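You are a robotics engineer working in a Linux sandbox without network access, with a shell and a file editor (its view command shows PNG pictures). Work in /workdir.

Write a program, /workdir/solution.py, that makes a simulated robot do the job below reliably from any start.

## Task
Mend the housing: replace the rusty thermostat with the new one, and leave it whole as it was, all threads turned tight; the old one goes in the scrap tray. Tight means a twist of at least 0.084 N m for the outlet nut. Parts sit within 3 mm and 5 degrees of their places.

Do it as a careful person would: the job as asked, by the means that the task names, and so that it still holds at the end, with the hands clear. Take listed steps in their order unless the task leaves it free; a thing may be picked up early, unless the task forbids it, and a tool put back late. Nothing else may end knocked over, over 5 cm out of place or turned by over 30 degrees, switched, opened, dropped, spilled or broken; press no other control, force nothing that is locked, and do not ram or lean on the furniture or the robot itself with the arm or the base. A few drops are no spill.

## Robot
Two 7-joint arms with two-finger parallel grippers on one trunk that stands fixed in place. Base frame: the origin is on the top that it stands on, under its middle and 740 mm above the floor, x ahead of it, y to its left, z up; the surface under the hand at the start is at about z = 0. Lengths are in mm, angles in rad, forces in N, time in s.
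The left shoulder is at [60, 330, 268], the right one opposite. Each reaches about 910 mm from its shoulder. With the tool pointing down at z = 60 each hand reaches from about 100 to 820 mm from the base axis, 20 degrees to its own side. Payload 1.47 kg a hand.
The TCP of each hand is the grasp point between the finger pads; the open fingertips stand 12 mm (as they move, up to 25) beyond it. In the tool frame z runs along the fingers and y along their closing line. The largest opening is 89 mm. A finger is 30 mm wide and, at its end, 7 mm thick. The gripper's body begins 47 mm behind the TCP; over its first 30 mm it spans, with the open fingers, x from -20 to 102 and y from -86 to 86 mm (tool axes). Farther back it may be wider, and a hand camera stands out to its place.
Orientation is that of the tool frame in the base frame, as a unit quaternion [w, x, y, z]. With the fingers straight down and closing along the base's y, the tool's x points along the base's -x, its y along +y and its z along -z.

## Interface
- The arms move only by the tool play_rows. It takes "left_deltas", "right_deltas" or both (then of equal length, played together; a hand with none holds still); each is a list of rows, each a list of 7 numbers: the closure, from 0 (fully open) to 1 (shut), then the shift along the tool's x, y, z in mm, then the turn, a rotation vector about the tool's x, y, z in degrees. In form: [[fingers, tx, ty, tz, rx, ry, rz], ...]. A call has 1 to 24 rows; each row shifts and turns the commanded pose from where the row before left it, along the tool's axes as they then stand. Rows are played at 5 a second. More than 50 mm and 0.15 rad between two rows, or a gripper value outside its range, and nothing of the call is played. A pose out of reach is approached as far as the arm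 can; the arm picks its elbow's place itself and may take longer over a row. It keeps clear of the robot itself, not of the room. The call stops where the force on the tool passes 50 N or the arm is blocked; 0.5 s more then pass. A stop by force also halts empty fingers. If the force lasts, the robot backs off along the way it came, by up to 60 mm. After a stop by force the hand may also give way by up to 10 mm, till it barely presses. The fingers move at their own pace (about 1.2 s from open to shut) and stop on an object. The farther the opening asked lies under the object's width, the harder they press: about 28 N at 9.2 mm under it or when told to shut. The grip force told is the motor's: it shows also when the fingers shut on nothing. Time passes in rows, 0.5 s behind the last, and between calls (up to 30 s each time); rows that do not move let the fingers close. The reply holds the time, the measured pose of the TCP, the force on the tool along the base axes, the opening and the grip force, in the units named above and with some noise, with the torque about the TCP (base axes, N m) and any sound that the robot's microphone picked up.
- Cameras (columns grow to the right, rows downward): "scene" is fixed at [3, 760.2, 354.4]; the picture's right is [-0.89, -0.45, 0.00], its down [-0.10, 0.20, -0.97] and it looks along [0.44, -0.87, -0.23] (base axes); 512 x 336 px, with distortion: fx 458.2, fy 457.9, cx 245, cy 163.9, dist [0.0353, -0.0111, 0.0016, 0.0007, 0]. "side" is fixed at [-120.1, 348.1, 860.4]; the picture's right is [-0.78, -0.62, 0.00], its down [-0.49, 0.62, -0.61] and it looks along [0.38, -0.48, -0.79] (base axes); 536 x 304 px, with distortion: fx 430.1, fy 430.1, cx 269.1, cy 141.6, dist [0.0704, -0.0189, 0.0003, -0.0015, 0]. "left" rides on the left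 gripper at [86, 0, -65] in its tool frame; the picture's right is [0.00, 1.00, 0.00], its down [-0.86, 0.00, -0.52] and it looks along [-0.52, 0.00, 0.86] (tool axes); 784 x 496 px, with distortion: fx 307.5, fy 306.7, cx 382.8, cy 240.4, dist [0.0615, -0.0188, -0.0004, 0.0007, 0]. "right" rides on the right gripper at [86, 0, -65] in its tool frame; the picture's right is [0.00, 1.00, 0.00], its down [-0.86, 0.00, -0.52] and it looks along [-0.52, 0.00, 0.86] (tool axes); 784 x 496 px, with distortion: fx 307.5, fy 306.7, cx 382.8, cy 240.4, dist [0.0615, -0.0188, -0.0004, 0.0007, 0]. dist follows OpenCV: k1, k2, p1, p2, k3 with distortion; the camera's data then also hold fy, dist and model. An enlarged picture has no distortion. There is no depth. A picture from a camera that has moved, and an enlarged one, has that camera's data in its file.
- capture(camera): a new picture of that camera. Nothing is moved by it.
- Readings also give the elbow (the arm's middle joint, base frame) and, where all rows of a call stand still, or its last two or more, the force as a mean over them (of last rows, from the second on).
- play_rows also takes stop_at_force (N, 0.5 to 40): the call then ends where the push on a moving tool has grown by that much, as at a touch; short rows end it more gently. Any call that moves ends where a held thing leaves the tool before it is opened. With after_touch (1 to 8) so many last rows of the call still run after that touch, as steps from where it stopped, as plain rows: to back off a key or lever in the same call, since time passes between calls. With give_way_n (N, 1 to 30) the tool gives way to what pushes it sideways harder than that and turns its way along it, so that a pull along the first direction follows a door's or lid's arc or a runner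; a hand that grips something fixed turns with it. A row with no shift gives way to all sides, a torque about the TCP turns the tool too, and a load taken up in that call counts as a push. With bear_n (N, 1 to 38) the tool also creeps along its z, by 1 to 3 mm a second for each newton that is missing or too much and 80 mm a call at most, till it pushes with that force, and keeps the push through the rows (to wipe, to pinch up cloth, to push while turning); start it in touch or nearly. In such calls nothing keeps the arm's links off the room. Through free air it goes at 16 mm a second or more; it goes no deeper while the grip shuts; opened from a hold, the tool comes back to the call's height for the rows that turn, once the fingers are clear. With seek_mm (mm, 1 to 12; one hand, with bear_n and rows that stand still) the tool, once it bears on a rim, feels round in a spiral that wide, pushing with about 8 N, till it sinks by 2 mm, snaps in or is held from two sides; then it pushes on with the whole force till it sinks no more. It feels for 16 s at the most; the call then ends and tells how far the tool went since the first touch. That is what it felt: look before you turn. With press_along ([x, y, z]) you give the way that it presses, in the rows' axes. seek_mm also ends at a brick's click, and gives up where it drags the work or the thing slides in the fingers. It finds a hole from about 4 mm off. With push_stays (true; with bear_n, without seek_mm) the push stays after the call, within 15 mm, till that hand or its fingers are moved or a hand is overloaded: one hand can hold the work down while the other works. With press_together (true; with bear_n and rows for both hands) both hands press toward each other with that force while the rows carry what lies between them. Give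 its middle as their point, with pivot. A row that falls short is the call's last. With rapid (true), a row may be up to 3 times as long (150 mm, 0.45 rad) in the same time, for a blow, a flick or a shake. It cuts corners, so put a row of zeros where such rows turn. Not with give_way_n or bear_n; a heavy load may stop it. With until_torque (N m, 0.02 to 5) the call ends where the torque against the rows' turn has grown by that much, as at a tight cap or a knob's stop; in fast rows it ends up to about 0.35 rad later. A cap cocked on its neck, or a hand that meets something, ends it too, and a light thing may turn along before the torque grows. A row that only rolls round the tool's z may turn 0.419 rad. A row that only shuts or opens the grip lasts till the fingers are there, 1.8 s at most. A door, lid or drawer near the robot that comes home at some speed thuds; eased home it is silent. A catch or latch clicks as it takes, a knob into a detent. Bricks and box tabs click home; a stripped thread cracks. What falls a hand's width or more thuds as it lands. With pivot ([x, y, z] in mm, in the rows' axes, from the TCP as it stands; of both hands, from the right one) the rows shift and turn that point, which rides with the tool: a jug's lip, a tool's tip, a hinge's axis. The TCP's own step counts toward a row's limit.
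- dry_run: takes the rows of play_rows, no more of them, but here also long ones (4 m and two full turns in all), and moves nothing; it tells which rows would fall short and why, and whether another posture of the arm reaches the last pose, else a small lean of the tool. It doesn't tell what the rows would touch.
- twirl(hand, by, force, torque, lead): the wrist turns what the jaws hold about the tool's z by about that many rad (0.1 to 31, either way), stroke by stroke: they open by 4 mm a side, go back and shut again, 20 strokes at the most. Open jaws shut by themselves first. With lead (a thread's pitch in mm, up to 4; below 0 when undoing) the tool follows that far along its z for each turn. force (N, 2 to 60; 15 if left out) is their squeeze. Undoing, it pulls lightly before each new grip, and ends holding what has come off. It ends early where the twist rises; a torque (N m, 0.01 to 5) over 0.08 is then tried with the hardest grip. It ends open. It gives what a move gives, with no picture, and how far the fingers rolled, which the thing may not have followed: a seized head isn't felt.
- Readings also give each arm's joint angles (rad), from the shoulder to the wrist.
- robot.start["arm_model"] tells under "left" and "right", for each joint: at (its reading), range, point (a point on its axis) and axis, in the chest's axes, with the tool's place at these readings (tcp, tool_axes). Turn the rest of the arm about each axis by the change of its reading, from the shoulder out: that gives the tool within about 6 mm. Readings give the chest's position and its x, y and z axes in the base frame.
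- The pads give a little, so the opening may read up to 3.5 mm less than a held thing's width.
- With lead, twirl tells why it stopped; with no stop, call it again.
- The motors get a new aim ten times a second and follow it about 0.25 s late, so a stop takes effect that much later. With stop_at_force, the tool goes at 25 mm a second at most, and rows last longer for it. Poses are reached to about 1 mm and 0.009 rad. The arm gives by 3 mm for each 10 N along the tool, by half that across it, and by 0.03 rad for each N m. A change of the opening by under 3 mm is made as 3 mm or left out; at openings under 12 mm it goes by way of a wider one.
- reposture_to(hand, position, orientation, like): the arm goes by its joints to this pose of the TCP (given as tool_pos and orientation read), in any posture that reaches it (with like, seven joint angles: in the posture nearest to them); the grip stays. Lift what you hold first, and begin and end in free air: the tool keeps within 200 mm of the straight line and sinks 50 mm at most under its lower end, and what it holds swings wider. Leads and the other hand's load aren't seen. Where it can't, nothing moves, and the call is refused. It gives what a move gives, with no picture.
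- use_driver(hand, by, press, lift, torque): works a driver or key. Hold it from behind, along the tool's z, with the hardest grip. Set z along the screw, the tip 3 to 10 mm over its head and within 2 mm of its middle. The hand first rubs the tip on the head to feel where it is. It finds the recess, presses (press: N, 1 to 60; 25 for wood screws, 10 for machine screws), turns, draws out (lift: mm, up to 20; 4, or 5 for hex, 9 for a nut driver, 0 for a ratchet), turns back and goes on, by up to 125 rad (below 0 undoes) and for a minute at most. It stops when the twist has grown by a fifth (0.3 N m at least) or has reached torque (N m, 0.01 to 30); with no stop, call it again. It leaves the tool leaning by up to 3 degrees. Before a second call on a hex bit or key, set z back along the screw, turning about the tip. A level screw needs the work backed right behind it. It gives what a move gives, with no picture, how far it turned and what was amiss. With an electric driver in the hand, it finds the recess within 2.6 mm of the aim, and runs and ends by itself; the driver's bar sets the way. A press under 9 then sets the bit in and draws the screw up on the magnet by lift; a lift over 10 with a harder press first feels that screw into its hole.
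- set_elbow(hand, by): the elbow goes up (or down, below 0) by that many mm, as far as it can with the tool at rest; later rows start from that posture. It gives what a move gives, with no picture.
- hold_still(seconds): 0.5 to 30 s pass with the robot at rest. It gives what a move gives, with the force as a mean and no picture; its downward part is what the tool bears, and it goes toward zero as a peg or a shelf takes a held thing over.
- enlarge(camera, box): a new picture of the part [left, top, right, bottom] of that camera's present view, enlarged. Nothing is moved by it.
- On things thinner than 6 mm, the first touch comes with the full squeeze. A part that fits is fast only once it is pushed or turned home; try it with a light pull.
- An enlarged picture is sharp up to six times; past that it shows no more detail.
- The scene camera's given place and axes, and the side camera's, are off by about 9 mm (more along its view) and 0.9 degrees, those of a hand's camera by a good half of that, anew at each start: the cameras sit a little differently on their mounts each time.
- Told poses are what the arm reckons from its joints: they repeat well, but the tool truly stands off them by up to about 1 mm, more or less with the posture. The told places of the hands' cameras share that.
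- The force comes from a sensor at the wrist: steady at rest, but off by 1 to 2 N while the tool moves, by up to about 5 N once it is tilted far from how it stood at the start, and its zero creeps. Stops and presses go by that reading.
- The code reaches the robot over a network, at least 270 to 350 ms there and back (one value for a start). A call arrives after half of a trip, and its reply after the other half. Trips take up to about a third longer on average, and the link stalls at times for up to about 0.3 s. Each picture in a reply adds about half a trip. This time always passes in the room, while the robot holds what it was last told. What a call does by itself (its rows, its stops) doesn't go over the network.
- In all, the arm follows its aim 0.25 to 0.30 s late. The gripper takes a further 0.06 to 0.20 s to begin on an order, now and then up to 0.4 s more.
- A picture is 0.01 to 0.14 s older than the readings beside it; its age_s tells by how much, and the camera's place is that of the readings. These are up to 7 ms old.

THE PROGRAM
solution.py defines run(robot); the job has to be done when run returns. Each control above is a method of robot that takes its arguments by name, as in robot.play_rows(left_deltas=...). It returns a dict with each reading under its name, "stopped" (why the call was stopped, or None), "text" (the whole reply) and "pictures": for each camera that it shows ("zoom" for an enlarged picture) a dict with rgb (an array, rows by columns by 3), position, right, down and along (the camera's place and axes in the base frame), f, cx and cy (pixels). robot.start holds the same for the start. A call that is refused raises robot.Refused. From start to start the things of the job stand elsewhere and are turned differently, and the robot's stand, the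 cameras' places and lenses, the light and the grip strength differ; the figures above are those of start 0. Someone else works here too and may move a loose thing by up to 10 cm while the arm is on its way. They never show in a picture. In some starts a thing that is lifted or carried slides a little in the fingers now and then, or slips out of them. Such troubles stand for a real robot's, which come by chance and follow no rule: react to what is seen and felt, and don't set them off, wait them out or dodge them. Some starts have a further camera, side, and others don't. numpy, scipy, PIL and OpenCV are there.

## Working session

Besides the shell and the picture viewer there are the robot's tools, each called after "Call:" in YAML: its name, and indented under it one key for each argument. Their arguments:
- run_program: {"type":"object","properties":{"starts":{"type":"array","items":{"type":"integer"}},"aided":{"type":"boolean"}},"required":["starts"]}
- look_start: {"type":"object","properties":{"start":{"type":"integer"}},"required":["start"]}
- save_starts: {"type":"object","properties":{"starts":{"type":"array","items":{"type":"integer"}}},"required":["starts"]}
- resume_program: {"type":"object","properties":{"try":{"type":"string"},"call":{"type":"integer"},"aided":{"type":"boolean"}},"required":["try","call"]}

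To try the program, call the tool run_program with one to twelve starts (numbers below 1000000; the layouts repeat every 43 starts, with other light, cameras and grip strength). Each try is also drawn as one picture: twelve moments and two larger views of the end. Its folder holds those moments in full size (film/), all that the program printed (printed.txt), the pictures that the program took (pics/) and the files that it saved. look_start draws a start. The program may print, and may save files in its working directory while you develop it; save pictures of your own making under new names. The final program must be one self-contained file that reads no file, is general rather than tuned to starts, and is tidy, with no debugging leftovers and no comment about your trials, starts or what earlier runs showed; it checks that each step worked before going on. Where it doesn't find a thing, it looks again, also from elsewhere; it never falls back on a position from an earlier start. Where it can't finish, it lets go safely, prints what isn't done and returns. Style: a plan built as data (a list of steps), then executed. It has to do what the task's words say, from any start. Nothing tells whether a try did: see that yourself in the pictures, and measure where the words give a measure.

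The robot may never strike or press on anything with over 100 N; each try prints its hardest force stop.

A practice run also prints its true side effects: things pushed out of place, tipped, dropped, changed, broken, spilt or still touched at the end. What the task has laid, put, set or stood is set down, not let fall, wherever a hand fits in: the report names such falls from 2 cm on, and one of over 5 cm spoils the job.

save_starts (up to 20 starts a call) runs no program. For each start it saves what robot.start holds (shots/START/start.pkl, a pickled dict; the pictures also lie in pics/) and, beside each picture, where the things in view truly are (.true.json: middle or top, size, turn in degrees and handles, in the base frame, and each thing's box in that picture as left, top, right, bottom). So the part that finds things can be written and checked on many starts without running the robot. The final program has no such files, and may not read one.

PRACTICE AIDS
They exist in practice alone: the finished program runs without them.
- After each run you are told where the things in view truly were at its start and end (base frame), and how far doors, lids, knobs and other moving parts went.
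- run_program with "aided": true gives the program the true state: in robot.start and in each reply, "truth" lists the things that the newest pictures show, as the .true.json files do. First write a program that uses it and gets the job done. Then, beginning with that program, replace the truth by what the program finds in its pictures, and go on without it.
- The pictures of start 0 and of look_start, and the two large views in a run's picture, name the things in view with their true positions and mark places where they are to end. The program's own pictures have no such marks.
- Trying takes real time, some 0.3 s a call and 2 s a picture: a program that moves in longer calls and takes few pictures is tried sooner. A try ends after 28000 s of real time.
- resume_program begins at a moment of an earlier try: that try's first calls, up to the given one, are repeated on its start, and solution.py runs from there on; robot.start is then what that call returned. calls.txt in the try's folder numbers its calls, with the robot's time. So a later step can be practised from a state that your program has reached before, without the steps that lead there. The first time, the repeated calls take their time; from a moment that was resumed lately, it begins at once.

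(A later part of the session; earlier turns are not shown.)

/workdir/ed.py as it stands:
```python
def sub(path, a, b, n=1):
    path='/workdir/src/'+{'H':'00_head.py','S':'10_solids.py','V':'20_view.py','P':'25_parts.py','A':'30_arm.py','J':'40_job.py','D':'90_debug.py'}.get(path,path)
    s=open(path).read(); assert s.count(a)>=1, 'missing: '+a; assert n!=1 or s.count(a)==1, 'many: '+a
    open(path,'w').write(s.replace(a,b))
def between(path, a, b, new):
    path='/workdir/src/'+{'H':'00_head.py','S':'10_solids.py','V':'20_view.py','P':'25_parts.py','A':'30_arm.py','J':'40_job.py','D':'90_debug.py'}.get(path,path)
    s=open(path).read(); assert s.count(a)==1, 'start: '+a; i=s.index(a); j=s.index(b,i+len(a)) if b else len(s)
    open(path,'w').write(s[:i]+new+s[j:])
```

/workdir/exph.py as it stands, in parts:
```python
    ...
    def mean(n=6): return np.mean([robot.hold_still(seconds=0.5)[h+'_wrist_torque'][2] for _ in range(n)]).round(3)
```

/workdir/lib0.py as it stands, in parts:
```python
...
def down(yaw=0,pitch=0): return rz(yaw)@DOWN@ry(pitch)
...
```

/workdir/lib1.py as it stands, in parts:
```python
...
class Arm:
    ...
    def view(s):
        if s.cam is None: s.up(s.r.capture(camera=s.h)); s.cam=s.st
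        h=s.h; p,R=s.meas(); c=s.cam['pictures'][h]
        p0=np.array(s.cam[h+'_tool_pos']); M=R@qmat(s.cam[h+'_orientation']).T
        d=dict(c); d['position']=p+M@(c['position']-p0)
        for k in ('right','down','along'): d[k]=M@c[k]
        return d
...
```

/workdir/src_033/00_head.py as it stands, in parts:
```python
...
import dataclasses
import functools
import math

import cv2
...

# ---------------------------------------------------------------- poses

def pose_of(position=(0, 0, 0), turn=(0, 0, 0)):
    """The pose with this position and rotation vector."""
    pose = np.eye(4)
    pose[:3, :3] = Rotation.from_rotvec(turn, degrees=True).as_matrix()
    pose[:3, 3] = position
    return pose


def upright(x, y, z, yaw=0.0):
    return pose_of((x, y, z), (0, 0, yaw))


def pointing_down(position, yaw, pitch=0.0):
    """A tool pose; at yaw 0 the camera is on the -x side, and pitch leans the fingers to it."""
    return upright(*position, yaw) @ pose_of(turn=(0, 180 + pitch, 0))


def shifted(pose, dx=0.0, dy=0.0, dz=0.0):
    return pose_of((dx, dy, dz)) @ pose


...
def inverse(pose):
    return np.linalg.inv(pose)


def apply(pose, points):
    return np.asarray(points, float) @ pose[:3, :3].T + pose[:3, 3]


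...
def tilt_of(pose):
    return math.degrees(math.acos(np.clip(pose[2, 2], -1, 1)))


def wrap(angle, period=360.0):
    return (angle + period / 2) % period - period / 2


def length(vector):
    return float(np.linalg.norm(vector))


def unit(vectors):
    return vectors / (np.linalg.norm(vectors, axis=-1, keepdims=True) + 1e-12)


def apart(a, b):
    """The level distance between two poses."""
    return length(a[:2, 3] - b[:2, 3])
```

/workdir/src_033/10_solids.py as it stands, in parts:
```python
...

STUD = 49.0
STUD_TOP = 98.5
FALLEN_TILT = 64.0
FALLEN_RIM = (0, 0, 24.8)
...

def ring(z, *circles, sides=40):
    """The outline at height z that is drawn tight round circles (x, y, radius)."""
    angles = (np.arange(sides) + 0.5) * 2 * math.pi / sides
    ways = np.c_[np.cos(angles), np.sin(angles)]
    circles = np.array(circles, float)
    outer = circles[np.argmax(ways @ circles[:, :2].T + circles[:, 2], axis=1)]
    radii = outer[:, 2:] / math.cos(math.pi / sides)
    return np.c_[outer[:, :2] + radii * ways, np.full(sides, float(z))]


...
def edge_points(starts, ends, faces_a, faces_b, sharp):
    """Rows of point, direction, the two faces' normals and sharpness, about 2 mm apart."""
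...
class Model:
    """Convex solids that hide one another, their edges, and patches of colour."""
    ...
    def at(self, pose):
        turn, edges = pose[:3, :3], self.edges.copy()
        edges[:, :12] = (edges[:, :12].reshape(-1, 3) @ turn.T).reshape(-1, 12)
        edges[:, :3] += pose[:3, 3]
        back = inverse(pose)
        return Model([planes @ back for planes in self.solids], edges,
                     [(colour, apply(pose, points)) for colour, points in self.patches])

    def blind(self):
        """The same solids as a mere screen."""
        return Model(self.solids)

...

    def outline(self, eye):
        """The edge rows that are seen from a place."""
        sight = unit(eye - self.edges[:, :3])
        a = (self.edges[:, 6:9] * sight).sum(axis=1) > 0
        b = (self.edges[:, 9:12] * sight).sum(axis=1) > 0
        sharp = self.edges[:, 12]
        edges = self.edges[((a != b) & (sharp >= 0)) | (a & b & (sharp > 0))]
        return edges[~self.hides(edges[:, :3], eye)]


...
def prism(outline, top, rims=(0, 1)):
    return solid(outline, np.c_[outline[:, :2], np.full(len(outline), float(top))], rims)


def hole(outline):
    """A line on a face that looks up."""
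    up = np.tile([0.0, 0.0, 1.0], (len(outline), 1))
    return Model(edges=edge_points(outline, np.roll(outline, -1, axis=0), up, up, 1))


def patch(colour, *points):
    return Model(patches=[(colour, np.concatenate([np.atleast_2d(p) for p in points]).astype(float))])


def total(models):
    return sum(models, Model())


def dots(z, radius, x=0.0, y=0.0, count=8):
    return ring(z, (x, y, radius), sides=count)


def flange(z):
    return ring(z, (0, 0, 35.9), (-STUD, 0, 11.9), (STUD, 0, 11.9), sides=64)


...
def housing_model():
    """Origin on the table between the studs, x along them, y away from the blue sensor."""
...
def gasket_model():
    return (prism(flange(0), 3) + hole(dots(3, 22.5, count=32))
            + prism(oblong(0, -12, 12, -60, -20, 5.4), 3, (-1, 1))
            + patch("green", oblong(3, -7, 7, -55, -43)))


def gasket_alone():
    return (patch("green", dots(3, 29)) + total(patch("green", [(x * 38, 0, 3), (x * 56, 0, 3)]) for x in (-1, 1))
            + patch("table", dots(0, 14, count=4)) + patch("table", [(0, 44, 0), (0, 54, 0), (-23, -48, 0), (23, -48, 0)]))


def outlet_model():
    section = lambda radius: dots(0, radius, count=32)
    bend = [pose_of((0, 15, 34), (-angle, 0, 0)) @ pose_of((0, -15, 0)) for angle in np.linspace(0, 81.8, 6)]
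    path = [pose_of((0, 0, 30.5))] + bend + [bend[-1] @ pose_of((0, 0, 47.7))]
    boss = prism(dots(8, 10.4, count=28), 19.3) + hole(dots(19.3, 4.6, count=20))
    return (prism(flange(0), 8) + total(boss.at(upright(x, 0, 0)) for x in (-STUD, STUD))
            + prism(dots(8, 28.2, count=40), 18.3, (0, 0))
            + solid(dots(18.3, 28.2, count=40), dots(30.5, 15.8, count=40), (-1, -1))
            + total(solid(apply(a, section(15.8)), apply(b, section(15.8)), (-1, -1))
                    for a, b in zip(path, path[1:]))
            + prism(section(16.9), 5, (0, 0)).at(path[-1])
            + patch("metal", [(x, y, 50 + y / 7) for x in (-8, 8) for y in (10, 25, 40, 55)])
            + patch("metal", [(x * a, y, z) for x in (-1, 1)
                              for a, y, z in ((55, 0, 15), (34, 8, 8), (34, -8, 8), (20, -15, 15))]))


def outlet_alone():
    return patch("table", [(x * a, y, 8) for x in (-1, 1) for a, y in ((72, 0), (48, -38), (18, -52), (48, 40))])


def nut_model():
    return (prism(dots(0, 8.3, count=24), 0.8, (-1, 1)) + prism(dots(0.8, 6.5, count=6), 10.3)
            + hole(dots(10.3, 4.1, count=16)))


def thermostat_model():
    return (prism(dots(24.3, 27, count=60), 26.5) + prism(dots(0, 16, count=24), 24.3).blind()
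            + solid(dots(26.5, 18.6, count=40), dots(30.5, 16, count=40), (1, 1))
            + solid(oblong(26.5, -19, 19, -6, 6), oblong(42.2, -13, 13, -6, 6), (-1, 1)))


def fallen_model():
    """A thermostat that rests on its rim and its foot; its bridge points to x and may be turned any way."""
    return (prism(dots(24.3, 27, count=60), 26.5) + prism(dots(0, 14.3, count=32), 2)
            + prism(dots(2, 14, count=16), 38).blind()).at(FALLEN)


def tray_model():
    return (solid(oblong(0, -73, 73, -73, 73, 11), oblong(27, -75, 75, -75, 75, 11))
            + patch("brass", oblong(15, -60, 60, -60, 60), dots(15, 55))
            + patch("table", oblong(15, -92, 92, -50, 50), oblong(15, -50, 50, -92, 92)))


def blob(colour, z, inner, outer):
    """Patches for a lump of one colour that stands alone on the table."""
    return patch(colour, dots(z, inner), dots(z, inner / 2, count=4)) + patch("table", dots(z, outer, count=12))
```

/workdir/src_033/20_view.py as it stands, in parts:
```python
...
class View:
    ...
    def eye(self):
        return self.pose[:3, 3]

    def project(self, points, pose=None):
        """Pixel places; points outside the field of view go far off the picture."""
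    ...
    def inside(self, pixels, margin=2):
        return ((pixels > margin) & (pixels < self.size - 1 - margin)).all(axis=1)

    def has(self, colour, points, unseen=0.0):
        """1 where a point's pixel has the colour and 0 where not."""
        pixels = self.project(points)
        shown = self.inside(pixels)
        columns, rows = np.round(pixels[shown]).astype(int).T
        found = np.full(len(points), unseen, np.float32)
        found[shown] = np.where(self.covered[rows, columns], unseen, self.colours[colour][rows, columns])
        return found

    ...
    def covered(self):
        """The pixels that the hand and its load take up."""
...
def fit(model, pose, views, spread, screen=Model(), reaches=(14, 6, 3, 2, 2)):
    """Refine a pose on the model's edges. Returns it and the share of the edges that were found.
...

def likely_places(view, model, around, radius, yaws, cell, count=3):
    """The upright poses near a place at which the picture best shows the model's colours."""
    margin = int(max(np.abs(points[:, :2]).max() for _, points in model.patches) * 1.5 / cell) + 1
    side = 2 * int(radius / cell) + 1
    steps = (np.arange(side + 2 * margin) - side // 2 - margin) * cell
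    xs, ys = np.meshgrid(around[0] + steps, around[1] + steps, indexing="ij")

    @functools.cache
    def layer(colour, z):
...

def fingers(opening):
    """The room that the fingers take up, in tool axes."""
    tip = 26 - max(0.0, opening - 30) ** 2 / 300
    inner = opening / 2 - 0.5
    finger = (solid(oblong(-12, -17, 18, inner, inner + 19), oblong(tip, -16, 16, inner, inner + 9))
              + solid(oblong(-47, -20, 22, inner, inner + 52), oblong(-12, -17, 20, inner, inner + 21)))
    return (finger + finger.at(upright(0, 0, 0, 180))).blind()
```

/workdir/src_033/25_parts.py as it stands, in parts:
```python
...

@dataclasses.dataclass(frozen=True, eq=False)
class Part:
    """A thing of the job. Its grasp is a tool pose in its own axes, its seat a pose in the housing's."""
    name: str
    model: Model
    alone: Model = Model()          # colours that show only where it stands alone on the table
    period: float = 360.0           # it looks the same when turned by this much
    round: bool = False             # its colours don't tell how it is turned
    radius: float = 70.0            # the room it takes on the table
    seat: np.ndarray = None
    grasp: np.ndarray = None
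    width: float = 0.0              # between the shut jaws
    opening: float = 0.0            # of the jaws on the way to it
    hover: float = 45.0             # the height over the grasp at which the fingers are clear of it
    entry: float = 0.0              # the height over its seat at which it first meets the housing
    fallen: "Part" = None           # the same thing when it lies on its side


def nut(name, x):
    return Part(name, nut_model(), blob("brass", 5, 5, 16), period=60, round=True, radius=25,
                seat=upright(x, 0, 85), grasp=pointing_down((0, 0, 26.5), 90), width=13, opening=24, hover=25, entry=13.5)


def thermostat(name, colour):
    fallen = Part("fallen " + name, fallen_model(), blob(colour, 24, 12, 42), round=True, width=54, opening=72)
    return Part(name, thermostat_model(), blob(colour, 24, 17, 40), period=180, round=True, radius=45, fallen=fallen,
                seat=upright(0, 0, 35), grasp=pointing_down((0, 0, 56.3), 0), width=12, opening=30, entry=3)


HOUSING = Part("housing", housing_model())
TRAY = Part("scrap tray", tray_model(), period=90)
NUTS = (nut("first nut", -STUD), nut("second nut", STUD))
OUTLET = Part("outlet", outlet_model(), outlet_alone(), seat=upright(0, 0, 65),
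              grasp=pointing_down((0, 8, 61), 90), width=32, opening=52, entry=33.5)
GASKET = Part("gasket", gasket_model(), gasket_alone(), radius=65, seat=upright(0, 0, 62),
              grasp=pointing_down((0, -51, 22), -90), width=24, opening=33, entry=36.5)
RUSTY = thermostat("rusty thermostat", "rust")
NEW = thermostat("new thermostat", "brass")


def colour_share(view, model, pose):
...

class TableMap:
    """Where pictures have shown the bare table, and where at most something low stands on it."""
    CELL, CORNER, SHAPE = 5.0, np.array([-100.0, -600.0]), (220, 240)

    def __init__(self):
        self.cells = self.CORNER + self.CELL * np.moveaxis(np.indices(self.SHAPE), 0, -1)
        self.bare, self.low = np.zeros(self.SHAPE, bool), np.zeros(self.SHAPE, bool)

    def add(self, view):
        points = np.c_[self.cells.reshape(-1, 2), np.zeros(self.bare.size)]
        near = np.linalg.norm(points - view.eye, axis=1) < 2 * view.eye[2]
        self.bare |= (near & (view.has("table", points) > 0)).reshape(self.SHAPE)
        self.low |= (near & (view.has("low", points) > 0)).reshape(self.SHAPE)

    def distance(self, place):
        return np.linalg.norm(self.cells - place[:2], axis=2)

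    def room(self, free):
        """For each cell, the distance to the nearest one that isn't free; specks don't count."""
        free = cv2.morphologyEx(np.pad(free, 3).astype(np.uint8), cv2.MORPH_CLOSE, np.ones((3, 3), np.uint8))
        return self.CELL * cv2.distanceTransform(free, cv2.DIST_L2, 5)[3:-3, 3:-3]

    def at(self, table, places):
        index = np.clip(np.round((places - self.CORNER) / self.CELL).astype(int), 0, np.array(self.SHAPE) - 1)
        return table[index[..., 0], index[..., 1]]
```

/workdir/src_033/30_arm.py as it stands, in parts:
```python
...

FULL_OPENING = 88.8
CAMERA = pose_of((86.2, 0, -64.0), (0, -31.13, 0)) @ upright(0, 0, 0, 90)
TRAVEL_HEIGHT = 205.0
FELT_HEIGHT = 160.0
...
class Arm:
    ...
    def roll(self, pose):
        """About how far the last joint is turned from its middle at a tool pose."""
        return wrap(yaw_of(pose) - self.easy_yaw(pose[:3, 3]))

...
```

View /tmp/o.png

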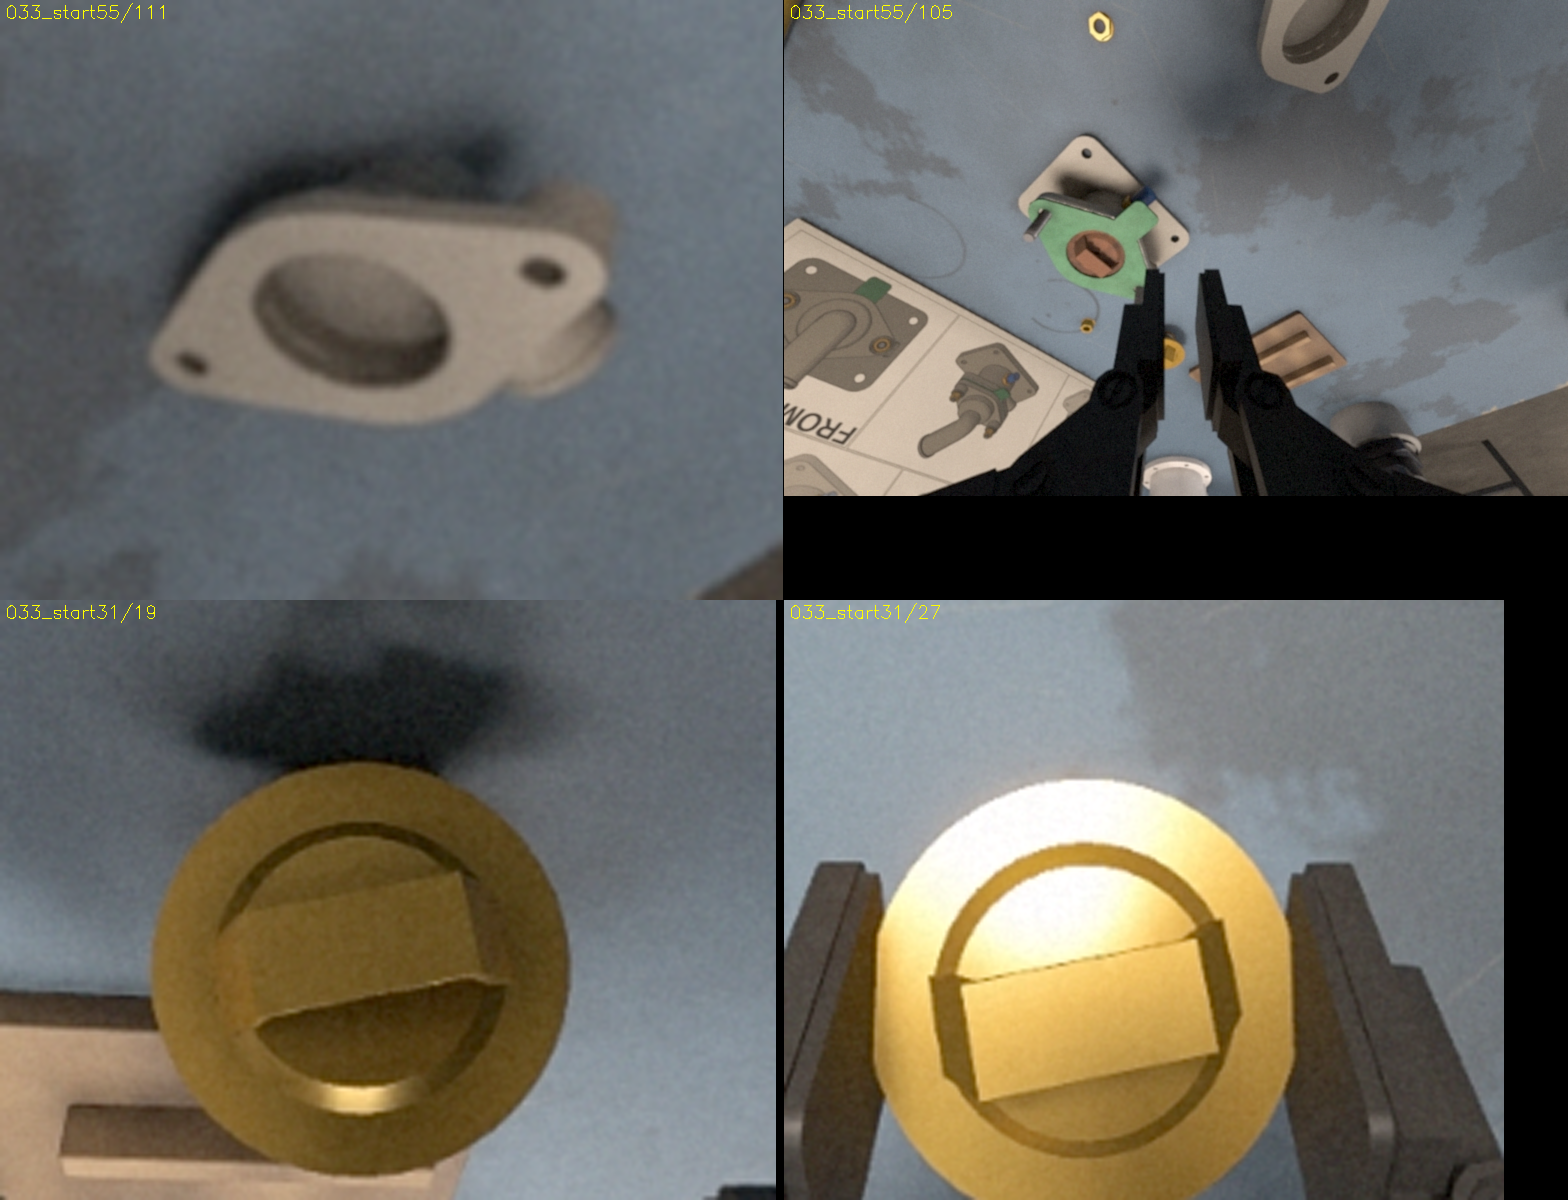

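```bash
cd /workdir && cat > e1.py <<'E'
from ed import *
# ---- head
sub('H','''def wrap(angle''','''def lean_of(tool):
    """How far a tool points away from straight down."""
    return 180 - tilt_of(tool)


def swing(start, end):
    """The rotation vector of the shortest turn from one direction to another."""
    axis = np.cross(start, end)
    angle = math.degrees(math.atan2(length(axis), np.dot(start, end)))
    return angle * (unit(axis) if length(axis) > 1e-9 else unit(np.cross(start, (0, 1, 0.01))))


def wrap(angle''')
sub('H','''# ---------------------------------------------------------------- poses
''','''# ---------------------------------------------------------------- poses

DOWN = np.array([0.0, 0.0, -1.0])

''')
# ---- solids
between('S','FALLEN_TILT = 64.0','\n\ndef ring(','')
sub('S','''    def outline(self, eye):''','''    def gap(self, points):
        """About how far the nearest of the points is from the solids; below 0 inside."""
        return min((points @ planes[:, :3].T + planes[:, 3]).max(axis=1).min() for planes in self.solids)

    def outline(self, eye):''')
sub('S','''def hole(outline):
    """A line on a face that looks up."""
    up = np.tile([0.0, 0.0, 1.0], (len(outline), 1))
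    return Model(edges=edge_points(outline, np.roll(outline, -1, axis=0), up, up, 1))''','''def hole(outline, facing=-DOWN):
    """A line on a level face."""
    normals = np.tile(facing, (len(outline), 1))
    return Model(edges=edge_points(outline, np.roll(outline, -1, axis=0), normals, normals, 1))''')
sub('S','''    boss = prism(dots(8, 10.4, count=28), 19.3) + hole(dots(19.3, 4.6, count=20))
    return (prism(flange(0), 8) + total(''','''    boss = prism(dots(8, 10.4, count=28), 19.3) + hole(dots(19.3, 4.6, count=20)) + hole(dots(0, 4.6, count=20), DOWN)
    return (prism(flange(0), 8) + hole(dots(0, 23.5, count=32), DOWN)
            + total(''')
sub('S','''            + hole(dots(10.3, 4.1, count=16)))''','''            + hole(dots(10.3, 4.1, count=16)) + hole(dots(0, 4.1, count=16), DOWN))''')
between('S','def fallen_model():','\n\ndef tray_model','''def plain_thermostat_model():
    """Only what looks the same however the bridge is turned."""
    return (prism(dots(24.3, 27, count=60), 26.5) + prism(dots(0, 14.3, count=32), 2)
            + prism(dots(2, 14, count=16), 38).blind()
            + Model(edges=edge_points(*np.array([[[0, 0, 42.2]], [[0.1, 0, 42.2]], [DOWN], [DOWN]]), -1)))
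''')
# ---- view
sub('V','''        found[shown] = np.where(self.covered[rows, columns], unseen, self.colours[colour][rows, columns])''',
'''        fits = self.colours[colour.removeprefix("not ")][rows, columns] != colour.startswith("not ")
        found[shown] = np.where(self.covered[rows, columns], unseen, fits)''')
between('V','def likely_places(','\n\ndef fingers','''def likely_places(views, model, around, radius, yaws, heights, cell, count=3):
    """The upright poses near a place at which the pictures best show the model's colours."""
    margin = int(max(np.abs(points[:, :2]).max() for _, points in model.patches) * 1.5 / cell) + 1
    side = 2 * int(radius / cell) + 1
    steps = (np.arange(side + 2 * margin) - side // 2 - margin) * cell
    xs, ys = np.meshgrid(around[0] + steps, around[1] + steps, indexing="ij")

    @functools.cache
    def layer(colour, z):
        points = np.c_[xs.ravel(), ys.ravel(), np.full(xs.size, z)]
        found = math.prod(view.has(colour, points, unseen=0.3 ** (1 / len(views))) for view in views)
        return cv2.GaussianBlur(found.reshape(xs.shape), (0, 0), 0.6)

    def agreement(colour, points):
        cells = np.round(points[:, :2] / cell).astype(int) + margin
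        return sum(layer(colour, 6.0 * round(z / 6))[i:i + side, j:j + side]
                   for (i, j), z in zip(cells, points[:, 2])) / len(points)

    best, choice = np.zeros((side, side)), np.zeros((side, side, 2))
    for height, yaw in itertools.product(heights, yaws):
        pose = upright(0, 0, height, yaw)
        score = math.prod(0.1 + agreement(colour, apply(pose, points)) for colour, points in model.patches)
        score *= 0.9 if height else 1
        choice[score > best] = height, yaw
        best = np.maximum(best, score)
    places = []
    for _ in range(count):
        i, j = np.unravel_index(np.argmax(best), best.shape)
        if best[i, j] < 0.55 ** len(model.patches):
            break
        places.append(upright(xs[i + margin, 0], ys[0, j + margin], *choice[i, j]))
        best[max(0, i - 5):i + 6, max(0, j - 5):j + 6] = 0
    return places


def fingertip(opening):
    """How far the fingers reach beyond the TCP."""
    return 25 - max(0.0, opening - 30) ** 2 / 300
''')
sub('V','''    tip = 26 - max(0.0, opening - 30) ** 2 / 300
    inner = opening / 2 - 0.5
''','''    tip, inner = fingertip(opening) + 1, opening / 2 - 0.5
''')
sub('H','import functools\n','import functools\nimport itertools\n')
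# ---- parts
between('P','@dataclasses.dataclass(frozen=True, eq=False)\nclass Part','class TableMap','''@dataclasses.dataclass(frozen=True, eq=False)
class Grasp:
    tool: np.ndarray                # the tool's pose in the part's axes
    width: float                    # between the shut jaws
    opening: float                  # of the jaws on the way there
    hover: float = 45.0             # how far before it the fingers are still clear of the part


@dataclasses.dataclass(frozen=True, eq=False)
class Part:
    """A thing of the job. Its seat is a pose in the housing's axes."""
    name: str
    model: Model
    alone: Model = Model()          # colours that show only where it stands alone on the table
    period: float = 360.0           # it looks the same when turned by this much
    round: bool = False             # its colours don't tell how it is turned
    radius: float = 70.0            # the room it takes on the table
    seat: np.ndarray = None
    entry: float = 0.0              # the height over its seat at which it first meets the housing
    grasp: Grasp = None
    # for a part that has fallen:
    downs: tuple = ()               # which of its directions may point down when it has come to rest
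    plain: Model = None             # what can be relied on to show then, if not all of it
    pinches: tuple = ()             # where it can be had: middle, closing direction, width, depths on the pads
    sway: float = 0.0               # the tilt from which it rocks back when let go


def level_ways(count):
    return [(math.cos(angle), math.sin(angle), 0) for angle in np.arange(count) * math.pi / count]


def nut(name, x):
    return Part(name, nut_model(), blob("brass", 5, 5, 16), period=60, round=True, radius=25,
                seat=upright(x, 0, 85), entry=13.5, grasp=Grasp(pointing_down((0, 0, 26.5), 90), 13, 24, 25),
                downs=((1, 0, 0), (0, 0, 1)), sway=30,
                pinches=tuple(((0, 0, 5.3), way, 14, (4.5,)) for way in level_ways(6)))


def thermostat(name, colour):
    return Part(name, thermostat_model(), blob(colour, 24, 17, 40), period=180, round=True, radius=45,
                seat=upright(0, 0, 35), entry=3, grasp=Grasp(pointing_down((0, 0, 56.3), 0), 12, 30),
                downs=((0, 0.9, -0.44), (0, 0.6, 0.8), (0, 0, 1)), plain=plain_thermostat_model(), sway=6,
                pinches=(((0, 0, 37), (0, 1, 0), 12, (5.5,)),
                         *(((0, 0, 25.4), way, 54, (7, 12)) for way in level_ways(8))))


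HOUSING = Part("housing", housing_model())
TRAY = Part("scrap tray", tray_model(), period=90)
NUTS = (nut("first nut", -STUD), nut("second nut", STUD))
RUSTY = thermostat("rusty thermostat", "rust")
NEW = thermostat("new thermostat", "brass")
OUTLET = Part("outlet", outlet_model(), outlet_alone(), seat=upright(0, 0, 65), entry=33.5,
              grasp=Grasp(pointing_down((0, 8, 61), 90), 32, 52), sway=30,
              downs=((0, 0.78, -0.62), *((x * side, y, z) for side in (-1, 1)
                                         for x, y, z in ((0.33, -0.8, 0.5), (0.58, -0.25, 0.77)))),
              pinches=(*(((0, y, 47 + y / 7), (x, -z / 7, z), 32, (9, 18)) for y in (20, 40)
                         for x, z, _ in level_ways(8)),
                       ((0, 0, 4), (0, 1, 0), 72, (8,)),
                       *(((side * STUD, 0, 12), (0, 1, 0), 24, (8,)) for side in (-1, 1))))
GASKET = Part("gasket", gasket_model(), gasket_alone(), radius=65, seat=upright(0, 0, 62), entry=36.5,
              grasp=Grasp(pointing_down((0, -51, 22), -90), 24, 33),
              pinches=(((0, -51, 1.5), (1, 0, 0), 24, (2.8,)), ((0, 29, 1.5), (0, 1, 0), 19, (2.8,))))


def grounded(part, pose):
    """The pose raised or lowered until the part touches the table."""
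    model = part.plain or part.model
    return shifted(pose, dz=-apply(pose, model.edges[:, :3])[:, 2].min())


@functools.cache
def rests(part):
    """The poses in which a part can lie on the table, the upright one first."""
    middle = part.model.edges[:, :3].mean(axis=0)
    return [np.eye(4)] + [grounded(part, pose_of(turn=swing(down, DOWN)) @ pose_of(-middle)) for down in part.downs]


def lying(part, rest):
    """The part as a thing that stands in this rest on anything of another colour."""
    tilt = tilt_of(rest)
    model = (part.plain if part.plain and tilt > 1 else part.model).at(rest)
    patches = [entry for entry in (part.model + part.alone).at(rest).patches if entry[0] != "table"]
    points = model.edges[::5, :3]
    around = ring(points[:, 2].mean(), *np.c_[points[:, :2], np.full(len(points), 4 + part.radius / 6)], sides=16)
    model = Model(model.solids, model.edges, patches) + patch("not " + patches[0][0], around)
    return dataclasses.replace(part, model=model, period=360 if 1 < tilt < 179 else part.period)


@functools.cache
def grasps(part):
    """All the ways to pinch a part: from all round, with the middle or a corner of the pads."""
    found = []
    for middle, closing, width, depths in part.pinches:
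        for sign, turn, x, depth in itertools.product((-1, 1), range(0, 360, 12), (-11, 0, 11), depths):
            pinch = pose_of(middle, swing((0, sign, 0), closing)) @ pose_of(turn=(0, turn, 0))
            tool = pinch @ pose_of((x, 0, depth - fingertip(width)))
            if fingers(width + 5).gap(apply(inverse(tool), part.model.edges[::2, :3])) > 0:
                found.append((Grasp(tool, width, min(width + 14, FULL_OPENING)), depth - abs(x) / 2))
    return found


def colour_share(view, model, pose):
    """How well the least fitting patch of a model shows its colour."""
    if not view.inside(view.project(pose[None, :3, 3]), 15)[0]:
        return 0.0
    return min(float(view.has(colour, apply(pose, points)).mean()) for colour, points in model.patches)


def recognise(views, part, model, around, radius, screen=Model(), slack=1.0, tilt=0.2, heights=(0,), taken=()):
    """The pose near a place where a part shows best, and how well (0 if nowhere).

    taken lists poses of things that look alike, each with the distance to keep from it."""
    yaws = [0] if part.round else np.arange(0, part.period, 7.5)
    best = None, 0.0
    for place in likely_places(views, model, around, radius, yaws, heights, 2.5 if part.radius < 30 else 4):
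        if any(apart(place, other) < near for other, near in taken):
            continue
        turns = np.arange(0, part.period, 20) if part.round else [0]
        spread = (3 + 2 * slack, 3 + 2 * slack, 2 * slack, tilt, tilt, 6)
        rough = [fit(model, place @ upright(0, 0, 0, turn), views, spread, screen, (14, 6, 3)) for turn in turns]
        pose, _ = max(rough, key=lambda result: result[1])
        pose, support = fit(model, pose, views, (1, 1, slack, tilt / 2, tilt / 2, 3), screen, (5, 3, 2, 2))
        score = support * min(1.0, max(colour_share(view, model, pose) for view in views) / 0.45)
        if score > best[1]:
            best = pose, score
    return best


''')
sub('V','''def fingers(opening):''','''@functools.lru_cache
def fingers(opening):''')
sub('A','FULL_OPENING = 88.8\n','')
sub('S','STUD = 49.0\n','FULL_OPENING = 88.8\nSTUD = 49.0\n')
E
python3 e1.py && sed -n 1,12p src/10_solids.py && tail -22 src/20_view.py
```

```text
# ---------------------------------------------------------------- models of the parts

FULL_OPENING = 88.8
STUD = 49.0
STUD_TOP = 98.5


def ring(z, *circles, sides=40):
    """The outline at height z that is drawn tight round circles (x, y, radius)."""
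    angles = (np.arange(sides) + 0.5) * 2 * math.pi / sides
    ways = np.c_[np.cos(angles), np.sin(angles)]
    circles = np.array(circles, float)
        i, j = np.unravel_index(np.argmax(best), best.shape)
        if best[i, j] < 0.55 ** len(model.patches):
            break
        places.append(upright(xs[i + margin, 0], ys[0, j + margin], *choice[i, j]))
        best[max(0, i - 5):i + 6, max(0, j - 5):j + 6] = 0
    return places


def fingertip(opening):
    """How far the fingers reach beyond the TCP."""
    return 25 - max(0.0, opening - 30) ** 2 / 300


@functools.lru_cache
def fingers(opening):
    """The room that the fingers take up, in tool axes."""
    tip, inner = fingertip(opening) + 1, opening / 2 - 0.5
    finger = (solid(oblong(-12, -17, 18, inner, inner + 19), oblong(tip, -16, 16, inner, inner + 9))
              + solid(oblong(-47, -20, 22, inner, inner + 52), oblong(-12, -17, 20, inner, inner + 21)))
    return (finger + finger.at(upright(0, 0, 0, 180))).blind()
```

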